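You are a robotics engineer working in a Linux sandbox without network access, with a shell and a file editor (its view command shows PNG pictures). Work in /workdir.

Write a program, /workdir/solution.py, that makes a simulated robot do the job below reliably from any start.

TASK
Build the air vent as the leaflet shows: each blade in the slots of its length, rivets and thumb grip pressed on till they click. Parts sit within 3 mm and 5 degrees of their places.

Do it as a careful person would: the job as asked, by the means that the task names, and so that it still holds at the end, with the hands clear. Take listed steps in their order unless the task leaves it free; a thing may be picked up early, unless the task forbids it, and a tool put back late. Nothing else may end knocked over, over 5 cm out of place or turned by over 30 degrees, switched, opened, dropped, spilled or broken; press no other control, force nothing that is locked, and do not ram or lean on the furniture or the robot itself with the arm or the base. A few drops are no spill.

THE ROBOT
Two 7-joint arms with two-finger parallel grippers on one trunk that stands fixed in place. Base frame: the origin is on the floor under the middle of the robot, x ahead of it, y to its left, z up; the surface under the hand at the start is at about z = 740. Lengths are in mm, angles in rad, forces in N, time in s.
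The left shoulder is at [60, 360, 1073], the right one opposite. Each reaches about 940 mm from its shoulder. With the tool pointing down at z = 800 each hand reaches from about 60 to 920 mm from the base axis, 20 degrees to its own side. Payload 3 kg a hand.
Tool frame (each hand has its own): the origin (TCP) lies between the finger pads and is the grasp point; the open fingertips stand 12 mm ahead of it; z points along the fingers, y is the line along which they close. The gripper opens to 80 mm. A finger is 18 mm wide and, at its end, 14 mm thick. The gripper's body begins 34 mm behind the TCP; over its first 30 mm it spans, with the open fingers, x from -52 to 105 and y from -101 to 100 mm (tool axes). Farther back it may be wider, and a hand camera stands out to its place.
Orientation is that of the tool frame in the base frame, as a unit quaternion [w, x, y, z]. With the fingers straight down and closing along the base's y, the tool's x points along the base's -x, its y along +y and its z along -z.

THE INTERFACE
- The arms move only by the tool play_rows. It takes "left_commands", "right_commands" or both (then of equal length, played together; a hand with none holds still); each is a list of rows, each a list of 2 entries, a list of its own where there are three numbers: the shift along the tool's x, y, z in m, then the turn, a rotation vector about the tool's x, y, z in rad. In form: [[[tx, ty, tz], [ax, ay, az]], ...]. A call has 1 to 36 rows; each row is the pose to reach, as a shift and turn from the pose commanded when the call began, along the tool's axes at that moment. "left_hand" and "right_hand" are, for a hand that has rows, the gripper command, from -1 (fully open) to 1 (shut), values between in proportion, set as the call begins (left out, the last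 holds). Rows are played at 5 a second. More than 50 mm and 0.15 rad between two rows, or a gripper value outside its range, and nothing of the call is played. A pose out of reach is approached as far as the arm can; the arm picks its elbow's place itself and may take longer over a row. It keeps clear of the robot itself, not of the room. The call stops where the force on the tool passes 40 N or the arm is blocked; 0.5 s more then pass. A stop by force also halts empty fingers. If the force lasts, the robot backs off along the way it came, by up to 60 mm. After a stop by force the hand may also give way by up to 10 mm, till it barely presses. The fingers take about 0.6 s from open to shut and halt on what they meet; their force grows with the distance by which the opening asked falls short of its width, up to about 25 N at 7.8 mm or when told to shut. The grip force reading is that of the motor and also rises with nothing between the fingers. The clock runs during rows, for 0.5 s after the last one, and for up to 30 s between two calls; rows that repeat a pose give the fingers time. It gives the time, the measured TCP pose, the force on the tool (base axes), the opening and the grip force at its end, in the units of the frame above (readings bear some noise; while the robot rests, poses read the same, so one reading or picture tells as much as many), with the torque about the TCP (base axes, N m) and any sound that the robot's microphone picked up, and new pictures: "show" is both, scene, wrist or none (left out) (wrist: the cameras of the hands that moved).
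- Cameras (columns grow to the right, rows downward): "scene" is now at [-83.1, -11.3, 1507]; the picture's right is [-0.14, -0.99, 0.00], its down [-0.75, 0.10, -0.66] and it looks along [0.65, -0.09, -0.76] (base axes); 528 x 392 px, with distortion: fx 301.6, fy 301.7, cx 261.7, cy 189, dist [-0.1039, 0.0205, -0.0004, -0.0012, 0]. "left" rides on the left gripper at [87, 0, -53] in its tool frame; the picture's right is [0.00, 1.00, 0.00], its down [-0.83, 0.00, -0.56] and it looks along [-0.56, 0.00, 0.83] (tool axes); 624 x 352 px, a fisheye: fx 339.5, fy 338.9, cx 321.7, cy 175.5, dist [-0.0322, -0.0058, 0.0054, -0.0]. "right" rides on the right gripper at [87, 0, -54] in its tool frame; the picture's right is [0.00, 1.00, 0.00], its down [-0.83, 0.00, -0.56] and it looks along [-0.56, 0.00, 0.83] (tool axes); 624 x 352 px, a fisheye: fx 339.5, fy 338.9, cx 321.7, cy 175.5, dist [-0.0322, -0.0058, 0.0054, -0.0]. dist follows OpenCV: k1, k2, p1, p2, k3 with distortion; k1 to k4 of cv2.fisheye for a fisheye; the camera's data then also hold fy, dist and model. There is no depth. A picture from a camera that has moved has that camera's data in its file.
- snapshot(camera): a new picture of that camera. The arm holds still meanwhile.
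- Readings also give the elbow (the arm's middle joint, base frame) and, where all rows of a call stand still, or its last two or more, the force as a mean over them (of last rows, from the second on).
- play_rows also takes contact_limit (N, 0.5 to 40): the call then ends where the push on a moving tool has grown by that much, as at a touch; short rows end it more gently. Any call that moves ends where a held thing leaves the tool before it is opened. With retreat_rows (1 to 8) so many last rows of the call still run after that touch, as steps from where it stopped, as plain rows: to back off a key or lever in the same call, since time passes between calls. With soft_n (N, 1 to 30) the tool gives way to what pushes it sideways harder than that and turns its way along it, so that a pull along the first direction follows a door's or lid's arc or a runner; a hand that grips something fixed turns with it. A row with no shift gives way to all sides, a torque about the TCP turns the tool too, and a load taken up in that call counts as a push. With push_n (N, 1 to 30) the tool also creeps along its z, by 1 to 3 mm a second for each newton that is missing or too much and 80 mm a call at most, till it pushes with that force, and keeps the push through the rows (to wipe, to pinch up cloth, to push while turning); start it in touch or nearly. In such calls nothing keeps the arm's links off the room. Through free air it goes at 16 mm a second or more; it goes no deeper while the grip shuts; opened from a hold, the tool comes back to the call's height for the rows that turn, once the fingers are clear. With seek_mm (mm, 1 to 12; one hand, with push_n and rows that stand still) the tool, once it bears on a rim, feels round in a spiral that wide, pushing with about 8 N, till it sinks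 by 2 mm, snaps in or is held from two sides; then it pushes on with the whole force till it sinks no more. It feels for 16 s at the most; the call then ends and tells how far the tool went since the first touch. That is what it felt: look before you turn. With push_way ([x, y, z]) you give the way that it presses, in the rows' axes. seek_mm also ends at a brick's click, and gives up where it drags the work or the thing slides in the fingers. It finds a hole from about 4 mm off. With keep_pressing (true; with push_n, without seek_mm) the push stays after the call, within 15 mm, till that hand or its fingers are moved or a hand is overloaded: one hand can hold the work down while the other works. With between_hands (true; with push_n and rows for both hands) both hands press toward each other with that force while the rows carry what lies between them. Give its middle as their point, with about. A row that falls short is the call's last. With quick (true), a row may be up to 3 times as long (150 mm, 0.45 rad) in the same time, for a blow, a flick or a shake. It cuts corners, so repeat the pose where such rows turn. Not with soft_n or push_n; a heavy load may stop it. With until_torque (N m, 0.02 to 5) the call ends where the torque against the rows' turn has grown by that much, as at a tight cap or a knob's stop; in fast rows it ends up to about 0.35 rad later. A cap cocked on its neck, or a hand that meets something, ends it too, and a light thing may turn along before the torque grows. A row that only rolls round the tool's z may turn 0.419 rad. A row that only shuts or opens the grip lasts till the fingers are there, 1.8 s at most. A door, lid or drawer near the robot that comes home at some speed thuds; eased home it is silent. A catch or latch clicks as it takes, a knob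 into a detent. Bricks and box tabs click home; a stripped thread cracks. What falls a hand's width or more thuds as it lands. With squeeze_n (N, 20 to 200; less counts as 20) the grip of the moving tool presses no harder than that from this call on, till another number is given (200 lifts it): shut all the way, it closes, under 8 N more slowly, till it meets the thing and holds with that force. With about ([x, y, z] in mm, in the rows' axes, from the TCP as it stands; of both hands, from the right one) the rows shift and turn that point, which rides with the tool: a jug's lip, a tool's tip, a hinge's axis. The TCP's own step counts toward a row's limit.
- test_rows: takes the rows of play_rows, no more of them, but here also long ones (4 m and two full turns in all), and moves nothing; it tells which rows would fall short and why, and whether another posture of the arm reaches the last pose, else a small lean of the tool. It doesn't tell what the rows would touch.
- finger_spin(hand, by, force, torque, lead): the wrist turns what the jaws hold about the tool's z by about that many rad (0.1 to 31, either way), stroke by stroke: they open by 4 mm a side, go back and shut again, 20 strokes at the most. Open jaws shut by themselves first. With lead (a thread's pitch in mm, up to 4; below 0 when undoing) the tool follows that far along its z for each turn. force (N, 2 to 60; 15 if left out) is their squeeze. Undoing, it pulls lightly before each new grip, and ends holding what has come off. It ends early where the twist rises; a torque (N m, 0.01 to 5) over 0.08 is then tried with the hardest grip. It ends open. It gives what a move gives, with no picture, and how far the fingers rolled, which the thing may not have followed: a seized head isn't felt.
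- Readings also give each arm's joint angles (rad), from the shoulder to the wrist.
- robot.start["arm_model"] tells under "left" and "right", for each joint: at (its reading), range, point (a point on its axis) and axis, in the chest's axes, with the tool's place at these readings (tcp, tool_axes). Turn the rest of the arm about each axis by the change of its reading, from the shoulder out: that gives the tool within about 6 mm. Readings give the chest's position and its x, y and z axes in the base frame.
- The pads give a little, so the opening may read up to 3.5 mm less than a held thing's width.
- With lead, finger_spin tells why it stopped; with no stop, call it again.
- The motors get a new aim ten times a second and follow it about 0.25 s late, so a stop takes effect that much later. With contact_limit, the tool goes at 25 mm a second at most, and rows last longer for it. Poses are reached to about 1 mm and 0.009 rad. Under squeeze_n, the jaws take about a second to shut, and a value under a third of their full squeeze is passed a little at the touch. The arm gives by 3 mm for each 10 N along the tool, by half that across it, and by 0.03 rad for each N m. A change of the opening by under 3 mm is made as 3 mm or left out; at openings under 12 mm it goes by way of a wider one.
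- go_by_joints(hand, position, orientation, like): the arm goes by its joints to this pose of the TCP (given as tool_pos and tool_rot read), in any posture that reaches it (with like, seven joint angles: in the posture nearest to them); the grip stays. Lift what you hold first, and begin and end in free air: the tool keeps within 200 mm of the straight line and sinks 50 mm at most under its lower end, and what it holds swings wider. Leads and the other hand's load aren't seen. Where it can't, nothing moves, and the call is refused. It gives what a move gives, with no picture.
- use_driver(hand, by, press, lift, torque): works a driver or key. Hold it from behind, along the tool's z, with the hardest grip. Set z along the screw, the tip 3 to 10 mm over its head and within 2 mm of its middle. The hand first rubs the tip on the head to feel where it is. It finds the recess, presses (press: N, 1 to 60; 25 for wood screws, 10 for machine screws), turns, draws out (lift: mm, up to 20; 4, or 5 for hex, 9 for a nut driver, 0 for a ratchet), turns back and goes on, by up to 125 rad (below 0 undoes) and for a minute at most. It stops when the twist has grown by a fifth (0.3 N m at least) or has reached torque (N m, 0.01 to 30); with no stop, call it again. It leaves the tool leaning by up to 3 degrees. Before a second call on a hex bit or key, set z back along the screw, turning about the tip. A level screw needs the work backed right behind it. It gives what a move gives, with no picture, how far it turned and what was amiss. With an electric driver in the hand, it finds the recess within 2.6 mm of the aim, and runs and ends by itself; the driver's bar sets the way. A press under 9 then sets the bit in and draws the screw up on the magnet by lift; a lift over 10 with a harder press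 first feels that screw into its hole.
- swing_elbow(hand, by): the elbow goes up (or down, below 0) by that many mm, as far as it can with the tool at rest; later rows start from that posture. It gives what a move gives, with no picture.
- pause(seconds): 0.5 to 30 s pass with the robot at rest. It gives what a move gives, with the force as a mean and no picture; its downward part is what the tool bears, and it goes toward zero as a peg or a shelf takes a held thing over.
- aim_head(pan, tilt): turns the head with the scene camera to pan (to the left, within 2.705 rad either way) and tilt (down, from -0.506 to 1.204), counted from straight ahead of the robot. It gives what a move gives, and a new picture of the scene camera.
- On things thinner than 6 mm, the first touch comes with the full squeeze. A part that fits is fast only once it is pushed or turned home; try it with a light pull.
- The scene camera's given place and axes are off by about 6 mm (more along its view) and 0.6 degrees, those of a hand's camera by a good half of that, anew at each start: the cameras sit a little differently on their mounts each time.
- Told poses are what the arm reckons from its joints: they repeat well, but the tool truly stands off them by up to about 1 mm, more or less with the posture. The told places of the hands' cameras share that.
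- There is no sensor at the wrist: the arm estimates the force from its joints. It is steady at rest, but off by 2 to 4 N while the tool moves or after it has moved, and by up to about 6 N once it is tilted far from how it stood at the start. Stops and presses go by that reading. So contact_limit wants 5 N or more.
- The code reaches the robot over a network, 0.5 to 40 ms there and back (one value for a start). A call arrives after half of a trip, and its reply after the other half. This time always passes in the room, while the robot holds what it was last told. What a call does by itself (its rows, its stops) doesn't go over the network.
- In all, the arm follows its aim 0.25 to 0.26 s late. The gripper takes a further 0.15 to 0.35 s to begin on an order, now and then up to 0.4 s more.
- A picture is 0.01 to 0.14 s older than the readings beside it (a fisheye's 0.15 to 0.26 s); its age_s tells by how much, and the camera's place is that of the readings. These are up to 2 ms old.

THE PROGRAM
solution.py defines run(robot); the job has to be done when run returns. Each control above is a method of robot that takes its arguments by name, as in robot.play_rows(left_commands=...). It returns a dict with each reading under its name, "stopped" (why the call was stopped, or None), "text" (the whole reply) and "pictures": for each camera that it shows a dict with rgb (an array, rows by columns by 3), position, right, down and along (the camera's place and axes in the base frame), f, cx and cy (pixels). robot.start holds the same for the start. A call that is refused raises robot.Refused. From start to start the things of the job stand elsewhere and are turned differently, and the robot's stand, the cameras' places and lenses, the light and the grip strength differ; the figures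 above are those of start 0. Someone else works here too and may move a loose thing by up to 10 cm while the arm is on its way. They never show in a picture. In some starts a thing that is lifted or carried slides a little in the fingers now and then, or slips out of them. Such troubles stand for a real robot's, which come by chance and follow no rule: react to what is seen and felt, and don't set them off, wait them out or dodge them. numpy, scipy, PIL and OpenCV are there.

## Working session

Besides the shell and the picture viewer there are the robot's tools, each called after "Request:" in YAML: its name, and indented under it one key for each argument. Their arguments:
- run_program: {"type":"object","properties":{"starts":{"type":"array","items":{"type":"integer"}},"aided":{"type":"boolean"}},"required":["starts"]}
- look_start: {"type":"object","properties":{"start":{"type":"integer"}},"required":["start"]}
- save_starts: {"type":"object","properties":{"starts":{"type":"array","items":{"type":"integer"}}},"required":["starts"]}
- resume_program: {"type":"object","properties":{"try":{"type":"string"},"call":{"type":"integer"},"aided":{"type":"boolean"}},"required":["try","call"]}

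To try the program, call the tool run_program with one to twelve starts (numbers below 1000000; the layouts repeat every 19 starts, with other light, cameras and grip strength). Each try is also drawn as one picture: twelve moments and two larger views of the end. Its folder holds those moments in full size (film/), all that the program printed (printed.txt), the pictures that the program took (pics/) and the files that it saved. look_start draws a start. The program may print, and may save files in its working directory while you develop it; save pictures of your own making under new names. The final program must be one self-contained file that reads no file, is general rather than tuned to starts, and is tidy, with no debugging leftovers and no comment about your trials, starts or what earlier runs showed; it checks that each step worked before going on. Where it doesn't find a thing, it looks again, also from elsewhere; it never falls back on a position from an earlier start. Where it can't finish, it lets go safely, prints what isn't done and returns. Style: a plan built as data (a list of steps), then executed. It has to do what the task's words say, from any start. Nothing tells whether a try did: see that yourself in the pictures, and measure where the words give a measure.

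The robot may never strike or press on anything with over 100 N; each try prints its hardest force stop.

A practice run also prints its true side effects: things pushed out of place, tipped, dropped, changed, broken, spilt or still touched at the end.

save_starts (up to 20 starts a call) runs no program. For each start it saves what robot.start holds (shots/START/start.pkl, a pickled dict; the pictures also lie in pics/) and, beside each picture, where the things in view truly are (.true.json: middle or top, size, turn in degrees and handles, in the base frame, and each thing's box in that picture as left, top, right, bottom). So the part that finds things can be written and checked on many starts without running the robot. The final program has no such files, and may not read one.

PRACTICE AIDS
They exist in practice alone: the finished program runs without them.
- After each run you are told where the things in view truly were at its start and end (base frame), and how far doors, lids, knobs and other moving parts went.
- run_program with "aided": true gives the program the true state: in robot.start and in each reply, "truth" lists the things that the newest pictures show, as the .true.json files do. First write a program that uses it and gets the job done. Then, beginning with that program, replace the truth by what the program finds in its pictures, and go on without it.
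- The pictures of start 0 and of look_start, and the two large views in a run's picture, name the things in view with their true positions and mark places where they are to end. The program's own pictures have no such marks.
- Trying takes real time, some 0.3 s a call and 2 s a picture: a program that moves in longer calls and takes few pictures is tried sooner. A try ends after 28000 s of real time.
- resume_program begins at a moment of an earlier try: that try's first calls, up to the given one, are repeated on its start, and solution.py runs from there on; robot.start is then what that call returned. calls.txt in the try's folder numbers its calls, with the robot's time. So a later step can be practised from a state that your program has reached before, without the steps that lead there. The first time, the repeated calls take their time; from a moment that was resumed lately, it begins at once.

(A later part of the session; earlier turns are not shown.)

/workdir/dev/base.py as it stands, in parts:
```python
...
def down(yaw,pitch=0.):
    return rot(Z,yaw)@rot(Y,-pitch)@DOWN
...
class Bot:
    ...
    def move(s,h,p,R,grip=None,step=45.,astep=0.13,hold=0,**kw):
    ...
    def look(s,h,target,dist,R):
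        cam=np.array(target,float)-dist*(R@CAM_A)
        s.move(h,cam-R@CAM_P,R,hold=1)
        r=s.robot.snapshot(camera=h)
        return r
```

Request:
run_program:
  starts: [0]
  aided: true

```text
start 0: the program ran to its end; ended at 19 s after 23 calls; force stops 0; side effects: none; picture: runs/003_start0/film.png
truly, at the start (base frame, mm): vent frame middle [598.0, -62.0, 750.0], turned -80.0 degrees; black vent blade middle [530.0, 190.0, 758.0], turned -112.0 degrees; black vent blade middle [458.0, 219.0, 758.0], turned -112.0 degrees; black vent blade middle [579.0, 170.0, 758.0], turned -112.0 degrees; silver vent blade middle [506.0, 199.0, 760.0], turned -112.0 degrees; black vent blade middle [434.0, 229.0, 758.0], turned -112.0 degrees; black vent blade middle [555.0, 180.0, 758.0], turned -112.0 degrees; black vent blade middle [482.0, 209.0, 758.0], turned -112.0 degrees; keeper rail middle [324.0, -350.0, 744.0], turned 171.0 degrees; keeper rail middle [578.0, -278.0, 744.0], turned 126.0 degrees; push rivet middle [781.0, -373.0, 746.0], turned 31.0 degrees; push rivet middle [506.0, -379.0, 746.0], turned 79.0 degrees; push rivet middle [722.0, -284.0, 746.0], turned -70.0 degrees; push rivet middle [427.0, -264.0, 746.0], turned -108.0 degrees; red thumb grip middle [407.0, -90.0, 746.0], turned 100.0 degrees; blade rack middle [506.0, 199.0, 748.0], turned -112.0 degrees
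truly, at the end (base frame, mm): vent frame middle [598.0, -62.0, 750.0], turned -80.0 degrees; black vent blade middle [530.0, 190.0, 758.0], turned -112.0 degrees; black vent blade middle [458.0, 219.0, 758.0], turned -112.0 degrees; black vent blade middle [579.0, 170.0, 758.0], turned -112.0 degrees; silver vent blade middle [506.0, 199.0, 760.0], turned -112.0 degrees; black vent blade middle [434.0, 229.0, 758.0], turned -112.0 degrees; black vent blade middle [555.0, 180.0, 758.0], turned -112.0 degrees; black vent blade middle [482.0, 209.0, 758.0], turned -112.0 degrees; keeper rail middle [324.0, -350.0, 744.0], turned 171.0 degrees; keeper rail middle [578.0, -278.0, 744.0], turned 126.0 degrees; push rivet middle [781.0, -373.0, 746.0], turned 31.0 degrees; push rivet middle [506.0, -379.0, 746.0], turned 79.0 degrees; push rivet middle [722.0, -284.0, 746.0], turned -70.0 degrees; push rivet middle [427.0, -264.0, 746.0], turned -108.0 degrees; red thumb grip middle [407.0, -90.0, 746.0], turned 100.0 degrees; blade rack middle [506.0, 199.0, 748.0], turned -112.0 degrees
/workdir/runs/003_start0 ['.link', 'solution.py', 'printed.txt', 'pics'] True
dict_keys(['stopped', 'text', 'time_s', 'left_tool_pos', 'left_tool_rot', 'left_ft_force', 'left_torque', 'left_width', 'left_gripper_force', 'left_joint angles', 'left_elbow', 'right_tool_pos', 'right_tool_rot', 'right_ft_force', 'right_torque', 'right_width', 'right_gripper_force', 'right_joint angles', 'right_elbow', 'chest position', 'chest axes', 'head pan, tilt', 'truth', 'pictures', 'arm_model'])
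right -> [ 450 -400 1050] err [0.2 0.7 0.4] [ 0.002 -0.002  0.   ] stop None F [0.3, 0.2, 0.0] w 80.0 t 1.1
left -> [ 668.2   20.  1005. ] err [0.19 0.8  1.49] [-0.0034  0.0008 -0.0029] stop None F [-0.6, -0.9, 1.8] w 80.0 t 3.4
dict_keys(['stopped', 'text', 'taken', 'truth', 'pictures'])
taken
left -> [757.2 110.  999.5] err [-1.24 -1.4  -0.08] [ 0.0039 -0.003   0.001 ] stop None F [0.3, -1.3, 1.2] w 80.0 t 5.6
left -> [757.2 110.  919.5] err [ 0.46  0.3  -0.88] [-0.0024  0.0028  0.0014] stop None F [0.7, -1.2, 0.9] w 80.0 t 6.7
left -> [757.2  20.  999.5] err [-0.64  0.2  -0.18] [ 0.0019 -0.0011  0.0005] stop None F [-1.1, -0.4, 1.5] w 80.0 t 8.3
left -> [757.2  20.  919.5] err [ 0.36 -0.6   0.72] [ 0.0014 -0.0011  0.0024] stop None F [0.7, 0.1, 1.1] w 80.0 t 9.4
left -> [757.2 -70.  999.5] err [-0.34  0.8  -0.48] [0.0019 0.0008 0.0005] stop None F [0.8, -0.3, 1.1] w 80.0 t 11.0
left -> [757.2 -70.  919.5] err [ 0.16 -0.7   0.42] [-0.0034  0.0008 -0.0029] stop None F [0.2, -1.1, 1.5] w 80.0 t 12.2
left -> [591.9 -62.  912.1] err [ 0.11 -0.1   0.05] [-0.0046 -0.0029 -0.0034] stop None F [-0.4, 0.6, 0.2] w 80.0 t 14.3
left -> [589.3 -62.  837. ] err [-0.79  0.3   0.11] [0.002 0.002 0.002] stop None F [-1.0, 0.6, 1.2] w 80.0 t 15.7
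left -> [508.7 199.  883.5] err [0.4  0.7  0.33] [ 0.0009 -0.0009  0.0059] stop None F [-1.0, -0.1, 2.4] w 80.0 t 17.9
left -> [502.9 199.  828.7] err [-0.22  0.   -0.22] [ 0.002  0.004 -0.004] stop None F [-0.4, 0.5, -1.1] w 80.0 t 19.3
```

```bash
cd /workdir; ls runs/003_start0 runs/003_start0/pics | head -60; cat runs/003_start0/calls.txt | cut -c1-200| head; cat > dev/sheet.py <<'E'
import sys,glob
from PIL import Image
def sheet(files,out,cols=2,scale=1.0,flip=False):
    ims=[Image.open(f).convert('RGB') for f in files]
    if flip: ims=[i.rotate(180) for i in ims]
    ims=[i.resize((int(i.width*scale),int(i.height*scale)),Image.BICUBIC) for i in ims]
    w=max(i.width for i in ims);h=max(i.height for i in ims)
    im=Image.new('RGB',(w*cols,h*((len(ims)+cols-1)//cols)))
    for k,i in enumerate(ims): im.paste(i,(w*(k%cols),h*(k//cols)))
    im.save(out)
if __name__=='__main__':
    sheet(sys.argv[5:],sys.argv[1],int(sys.argv[2]),float(sys.argv[3]),int(sys.argv[4]))
E
python3 dev/sheet.py pics/a.png 2 1.4 1 $(ls runs/003_start0/pics/*left.png | tail -11 | head -7)
```

```text
runs/003_start0:
calls.txt
film
film.png
pics
printed.txt
solution.py

runs/003_start0/pics:
000_left.json
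000_left.png
000_right.json
000_right.png
000_scene.json
000_scene.png
003_left.json
003_left.png
006_left.json
006_left.png
008_left.json
008_left.png
010_left.json
010_left.png
012_left.json
012_left.png
015_left.json
015_left.png
017_left.json
017_left.png
019_left.json
019_left.png
021_left.json
021_left.png
024_left.json
024_left.png
026_left.json
026_left.png
1 1.1 s play_rows
2 3.4 s play_rows
3 3.5 s snapshot
4 5.6 s play_rows
5 5.6 s snapshot
6 6.7 s play_rows
7 6.8 s snapshot
8 8.3 s play_rows
9 8.3 s snapshot
10 9.4 s play_rows
```

View /workdir/pics/a.png

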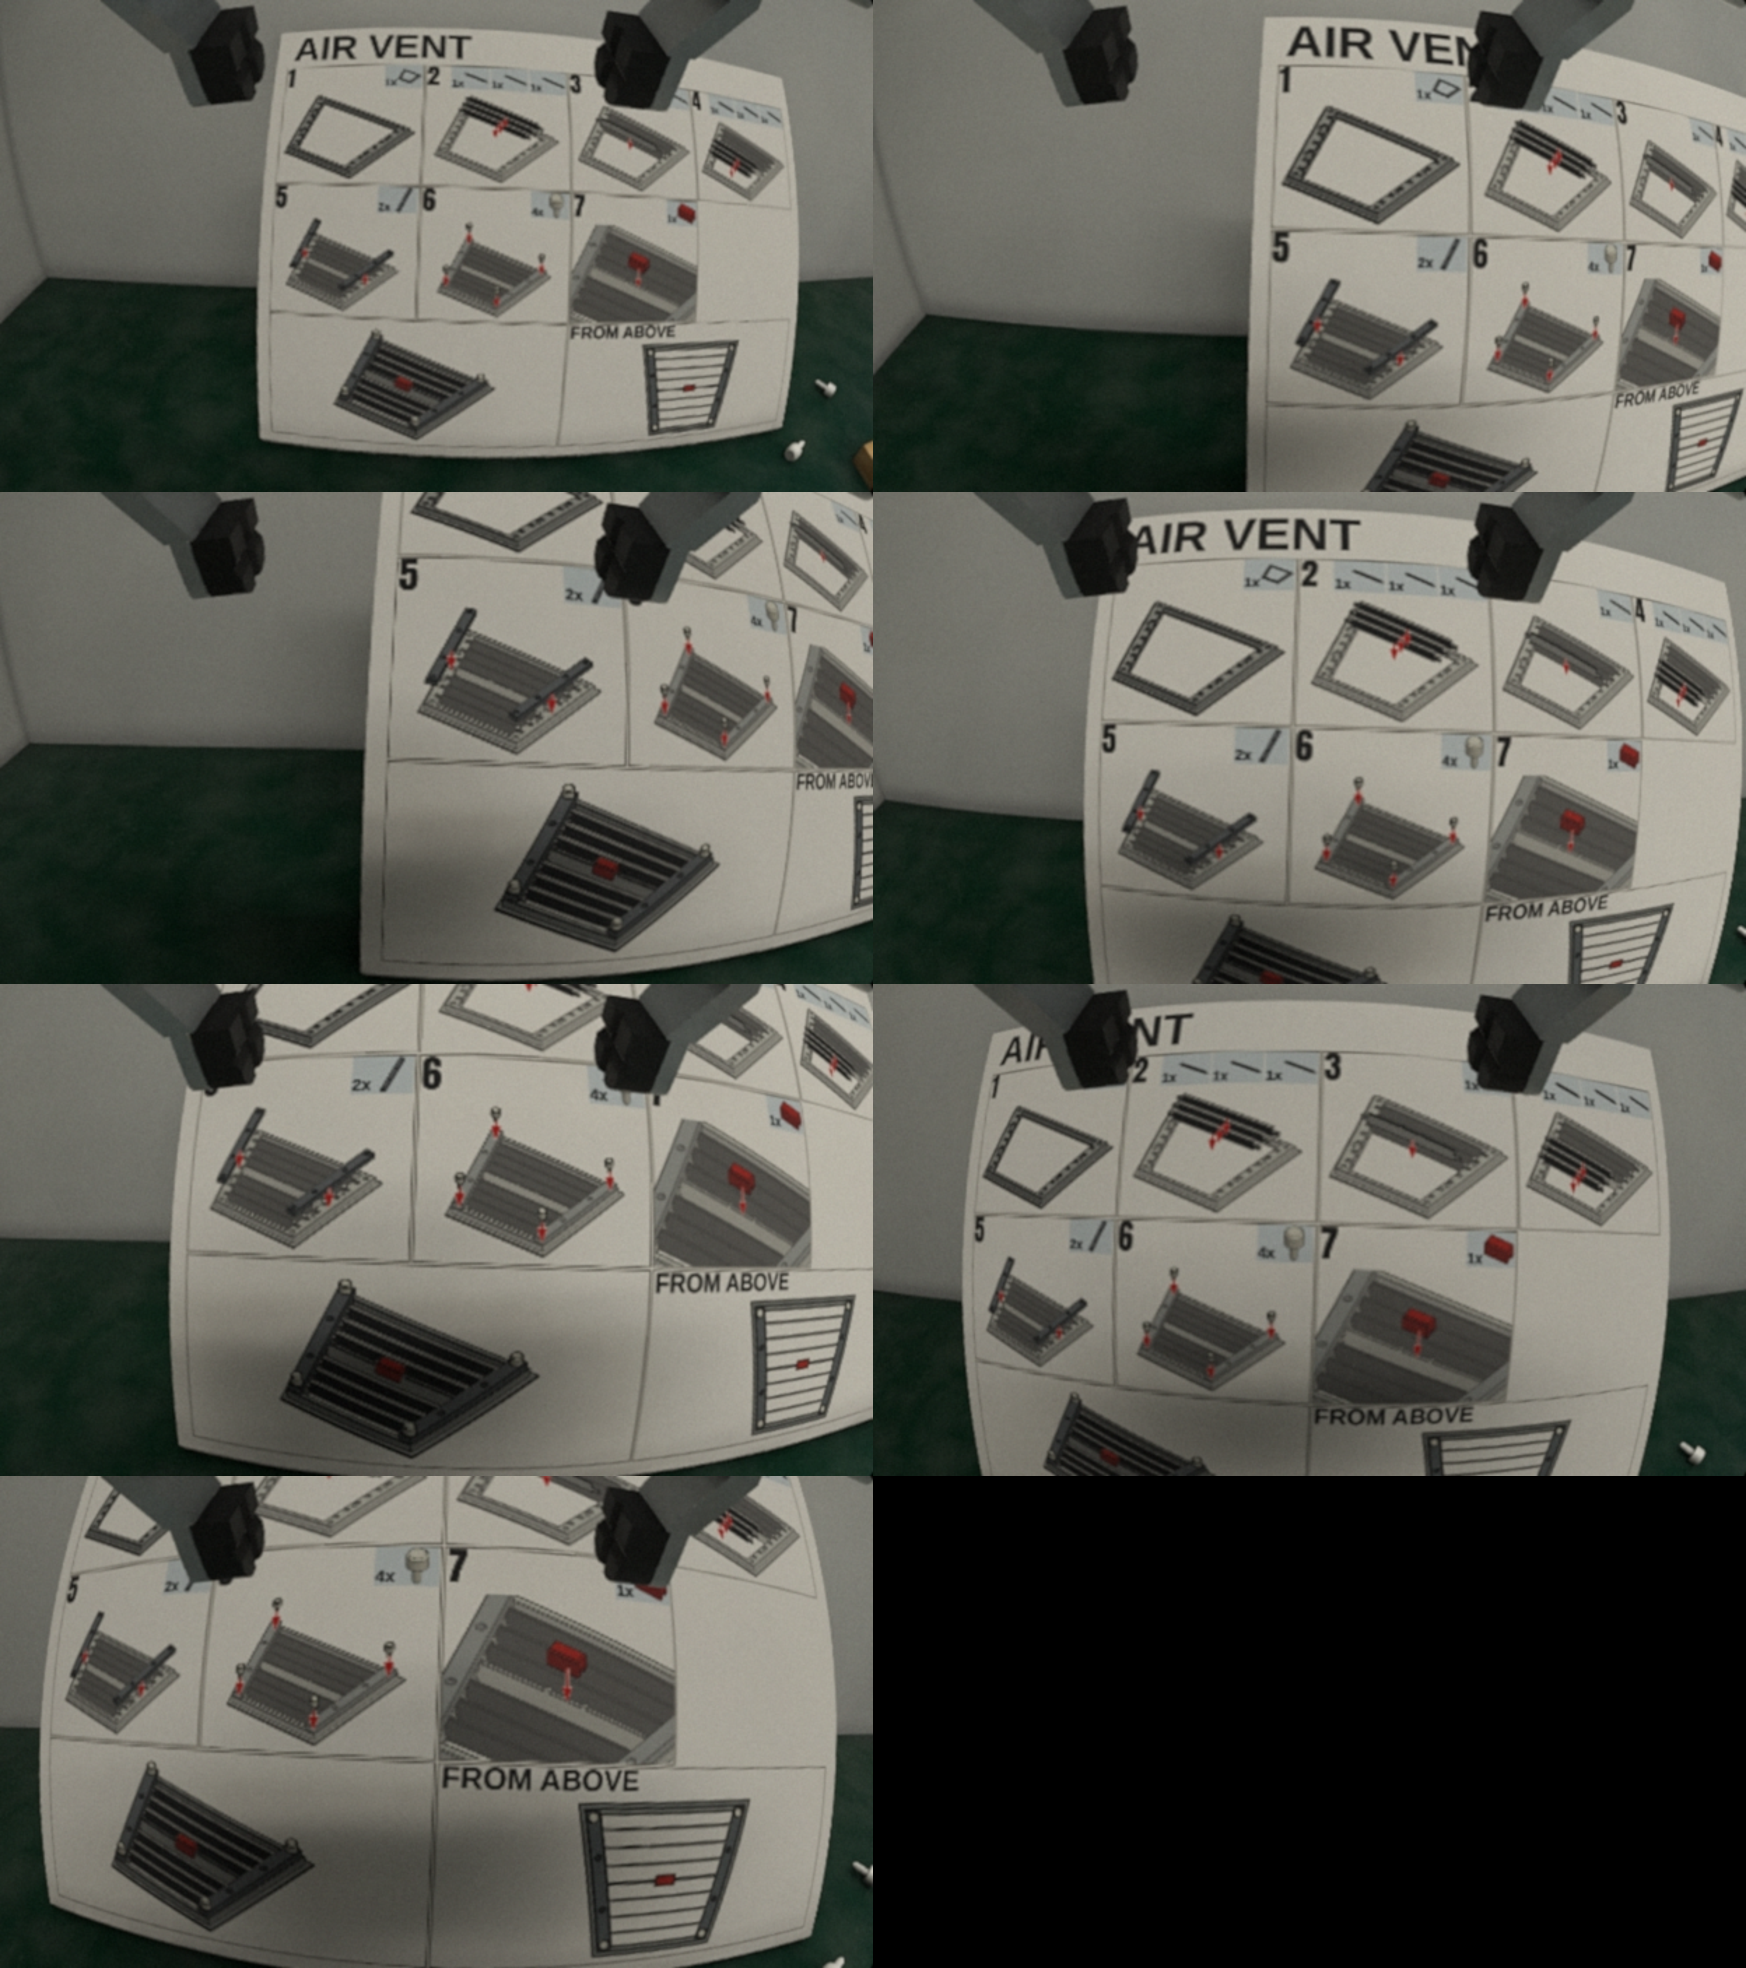

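```bash
cd /workdir; python3 dev/sheet.py pics/a.png 2 1.6 1 $(ls runs/003_start0/pics/*left.png | tail -4)
```

```text
(no output)
```

View /workdir/pics/a.png

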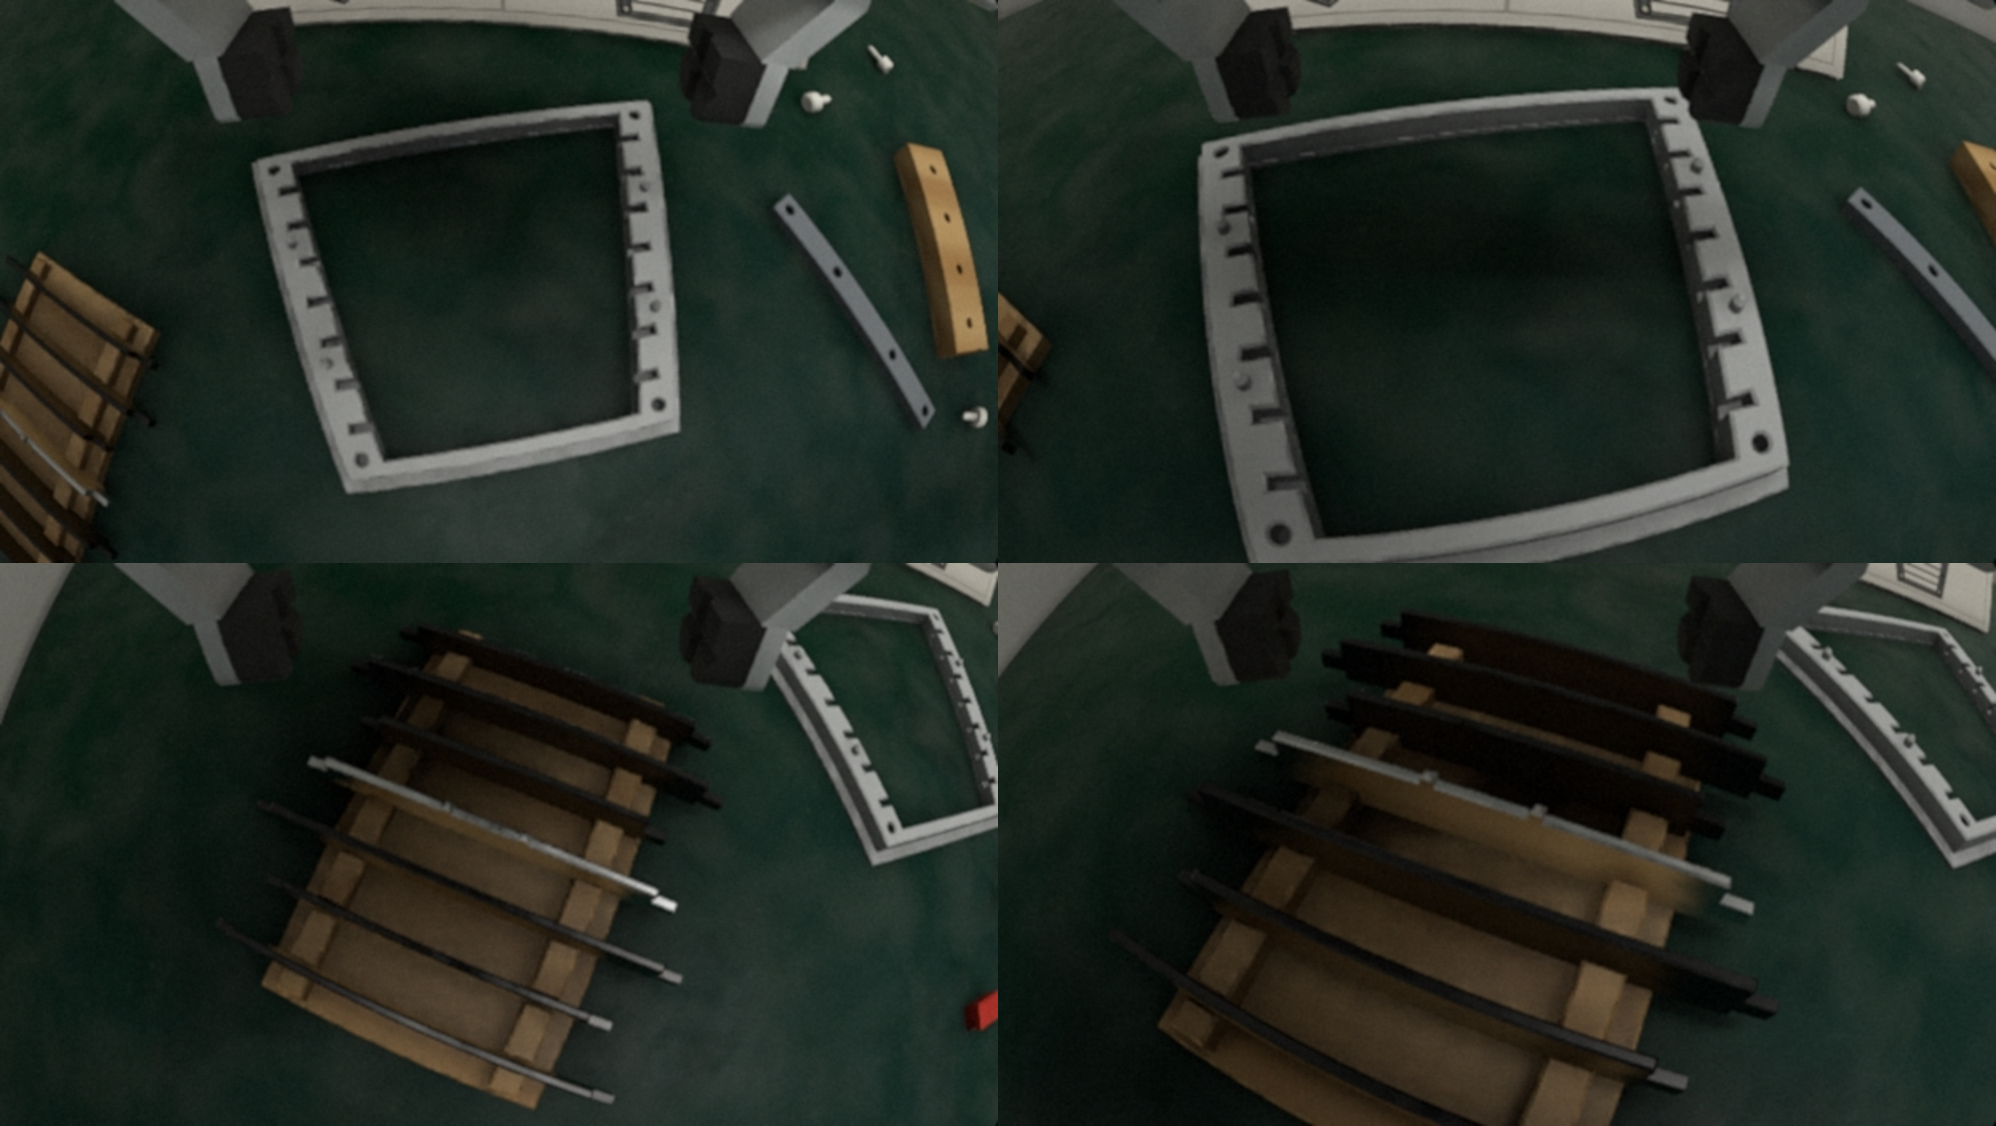

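View /workdir/runs/003_start0/film.png

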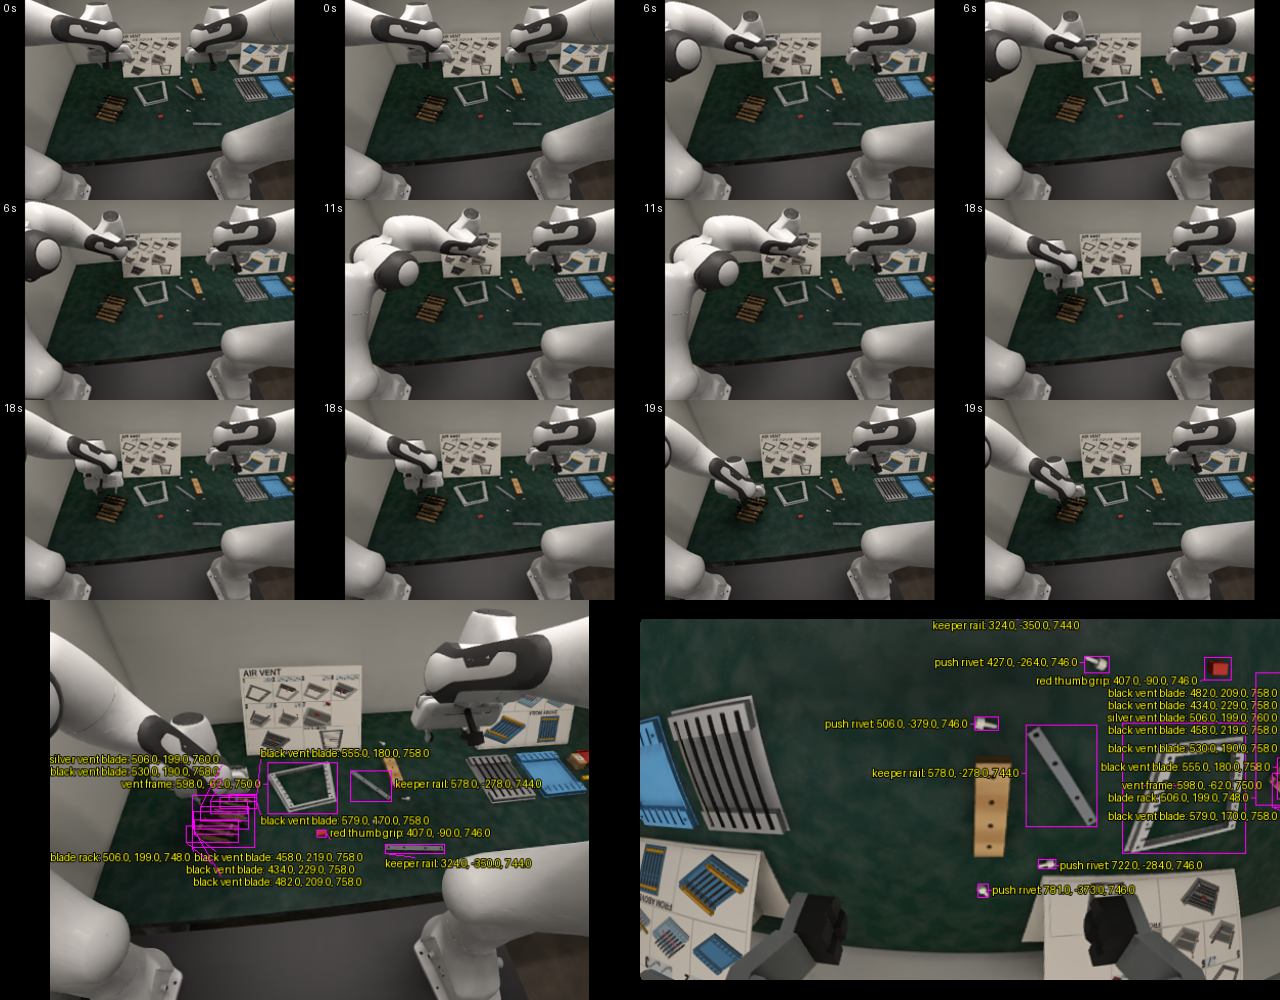

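```bash
cd /workdir; cat dev/base.py > solution.py; cat >> solution.py <<'E'
def run(robot):
    b=Bot(robot)
    print([t for t in robot.start['truth'] if 'rivet' in t['name']])
    b.move('left',[450,400,1050],down(0))
    F=[598,-62,755]
    for yaw in (0,0.9,1.75,-0.7,-1.4):
        b.look('right',F,215,down(yaw,-0.45))
    # corners close
    c,s_=np.cos(np.radians(-80)),np.sin(np.radians(-80))
    for lx,ly in ((85,50),(75,-40),(-85,50),(-75,-40)):
        p=[598+c*lx-s_*ly,-62+s_*lx+c*ly,755]
        b.look('right',p,130,down(np.radians(10),-0.5))
    b.move('right',[600,-100,900],down(0))
    p=[598+c*80,-62+s_*80,755]
    b.look('right',p,125,down(np.radians(-80),0.0))
    b.move('right',[600,-100,900],down(0))
    # rail
    b.look('right',[578,-278,745],130,down(np.radians(-54),-0.5))
    b.look('right',[578,-278,745],125,down(np.radians(-54),0.2))
    b.look('right',[578,-278,745],125,down(np.radians(36),0.2))
    # rivet
    b.look('right',[427,-264,746],120,down(np.radians(0),-0.5))
    b.look('right',[427,-264,746],110,down(np.radians(-18),0.1))
    b.look('right',[427,-264,746],110,down(np.radians(72),0.1))
    # grip
    for yaw,pi in ((10,-0.5),(10,0.2),(100,0.2),(-80,0.2),(-130,0.1)):
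        b.look('right',[407,-90,746],120,down(np.radians(yaw),pi))
    b.move('right',[500,-300,900],down(0))
    b.look('right',[620,-370,760],140,down(0,-0.5))
E
```

```text
(no output)
```

Request:
run_program:
  starts: [0]
  aided: true

```text
start 0: the program ran to its end; ended at 67 s after 48 calls; force stops 0; side effects: none; picture: runs/004_start0/film.png
truly, at the start (base frame, mm): vent frame middle [598.0, -62.0, 750.0], turned -80.0 degrees; black vent blade middle [530.0, 190.0, 758.0], turned -112.0 degrees; black vent blade middle [458.0, 219.0, 758.0], turned -112.0 degrees; black vent blade middle [579.0, 170.0, 758.0], turned -112.0 degrees; silver vent blade middle [506.0, 199.0, 760.0], turned -112.0 degrees; black vent blade middle [434.0, 229.0, 758.0], turned -112.0 degrees; black vent blade middle [555.0, 180.0, 758.0], turned -112.0 degrees; black vent blade middle [482.0, 209.0, 758.0], turned -112.0 degrees; keeper rail middle [324.0, -350.0, 744.0], turned 171.0 degrees; keeper rail middle [578.0, -278.0, 744.0], turned 126.0 degrees; push rivet middle [781.0, -373.0, 746.0], turned 31.0 degrees; push rivet middle [506.0, -379.0, 746.0], turned 79.0 degrees; push rivet middle [722.0, -284.0, 746.0], turned -70.0 degrees; push rivet middle [427.0, -264.0, 746.0], turned -108.0 degrees; red thumb grip middle [407.0, -90.0, 746.0], turned 100.0 degrees; blade rack middle [506.0, 199.0, 748.0], turned -112.0 degrees
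truly, at the end (base frame, mm): vent frame middle [598.0, -62.0, 750.0], turned -80.0 degrees; black vent blade middle [530.0, 190.0, 758.0], turned -112.0 degrees; black vent blade middle [458.0, 219.0, 758.0], turned -112.0 degrees; black vent blade middle [579.0, 170.0, 758.0], turned -112.0 degrees; silver vent blade middle [506.0, 199.0, 760.0], turned -112.0 degrees; black vent blade middle [434.0, 229.0, 758.0], turned -112.0 degrees; black vent blade middle [555.0, 180.0, 758.0], turned -112.0 degrees; black vent blade middle [482.0, 209.0, 758.0], turned -112.0 degrees; keeper rail middle [324.0, -350.0, 744.0], turned 171.0 degrees; keeper rail middle [578.0, -278.0, 744.0], turned 126.0 degrees; push rivet middle [781.0, -373.0, 746.0], turned 31.0 degrees; push rivet middle [506.0, -379.0, 746.0], turned 79.0 degrees; push rivet middle [722.0, -284.0, 746.0], turned -70.0 degrees; push rivet middle [427.0, -264.0, 746.0], turned -108.0 degrees; red thumb grip middle [407.0, -90.0, 746.0], turned 100.0 degrees; rivet stand middle [620.0, -370.0, 750.0], turned -90.0 degrees
-0.0041] stop None F [1.8, 1.4, -0.1] w 80.0 t 15.9
right -> [ 699.4 -130.4  795.7] err [-0.7   0.93 -0.31] [0.003  0.0039 0.0087] stop None F [0.0, -0.6, -0.1] w 80.0 t 19.3
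right -> [ 609.  -136.2  795.7] err [ 0.27  0.71 -0.11] [ 0.0039 -0.0009 -0.0061] stop None F [2.4, -2.2, -0.4] w 80.0 t 20.6
right -> [669.9  37.  795.7] err [-11.18 -30.39  -0.61] [-0.0026  0.0009 -0.0064] stop None F [1.4, 0.6, -0.3] w 80.0 t 22.4
right -> [583.   11.5 795.7] err [-0.08 -0.71  0.39] [-0.0013 -0.0028  0.0057] stop None F [1.0, 0.3, -0.3] w 80.0 t 24.2
right -> [ 600 -100  900] err [ 0.1 -0.4 -0.3] [ 0.     0.002 -0.002] stop None F [0.6, 0.6, -0.1] w 80.0 t 26.0
right -> [ 614.8 -157.2  804.8] err [ 0.32  0.76 -0.3 ] [ 0.0018 -0.0041 -0.0004] stop None F [1.3, -0.2, -0.3] w 80.0 t 28.9
right -> [ 600 -100  900] err [0.4 0.  0. ] [-0.004  0.002  0.006] stop None F [1.1, 0.8, 0.2] w 80.0 t 31.7
right -> [ 600.3 -308.7  785.7] err [-1.12  0.02 -0.91] [ 0.0021  0.0025 -0.0022] stop None F [1.1, 0.1, 1.4] w 80.0 t 34.2
right -> [ 581.8 -283.2  797.1] err [-0.26 -0.02 -0.11] [ 0.0052 -0.0006 -0.0024] stop None F [0.5, 1.4, 0.0] w 80.0 t 36.2
right -> [ 583.2 -274.2  797.1] err [0.32 0.34 0.49] [-0.0102 -0.0014  0.0041] stop None F [-0.7, -0.2, 0.7] w 80.0 t 39.6
right -> [ 466.  -264.   776.8] err [-0.55  0.1   0.54] [ 0.0039 -0.0028 -0.001 ] stop None F [2.0, -0.6, -1.1] w 80.0 t 42.0
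right -> [ 447.2 -270.6  785.7] err [ 0.33  0.25 -0.42] [ 0.0024  0.0044 -0.0016] stop None F [0.2, 0.1, 0.1] w 80.0 t 43.9
right -> [ 433.6 -243.8  785.7] err [ 0.35 -0.37  0.08] [-0.0019  0.0045  0.0029] stop None F [0.4, 0.8, -0.1] w 80.0 t 47.3
right -> [445.4 -83.2 776.8] err [0.44 0.64 0.34] [-0.0022  0.001  -0.0045] stop None F [1.2, -0.2, -1.1] w 80.0 t 50.1
right -> [416.8 -88.3 794.6] err [-0.53 -0.43 -0.32] [ 0.0057 -0.0086 -0.003 ] stop None F [0.4, 0.6, 0.5] w 80.0 t 52.1
right -> [405.3 -80.2 794.6] err [ 0.43 -0.73 -0.02] [-0.0027  0.0061  0.0041] stop None F [0.9, 0.9, 0.3] w 80.0 t 55.4
right -> [408.7 -99.8 794.6] err [-0.13  0.73 -0.32] [ 0.0027 -0.0037 -0.0005] stop None F [0.5, 0.8, 1.3] w 80.0 t 61.2
right -> [ 397.5 -101.3  793.4] err [ 0.4  -0.08  0.22] [-0.0031  0.0023 -0.0018] stop None F [0.9, 0.0, 0.0] w 80.0 t 63.4
right -> [ 500 -300  900] err [-58.6 112.7 -60.6] [-0.0665 -0.03   -1.2877] stop None F [1.2, -0.6, 1.4] w 80.0 t 65.8
right -> [ 657.  -370.   810.7] err [-214.2   182.3    29.14] [-0.3878 -0.4578 -1.2469] stop None F [0.1, -1.2, -0.2] w 80.0 t 66.7
```

```bash
cd /workdir; ls runs/004_start0/pics/*right.png | wc -l; python3 dev/sheet.py pics/a.png 3 1.0 1 $(ls runs/004_start0/pics/*right.png | tail -n +2| head -9); python3 dev/sheet.py pics/b.png 3 1.0 1 $(ls runs/004_start0/pics/*right.png | tail -n +11| head -12)
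```

```text
23
```

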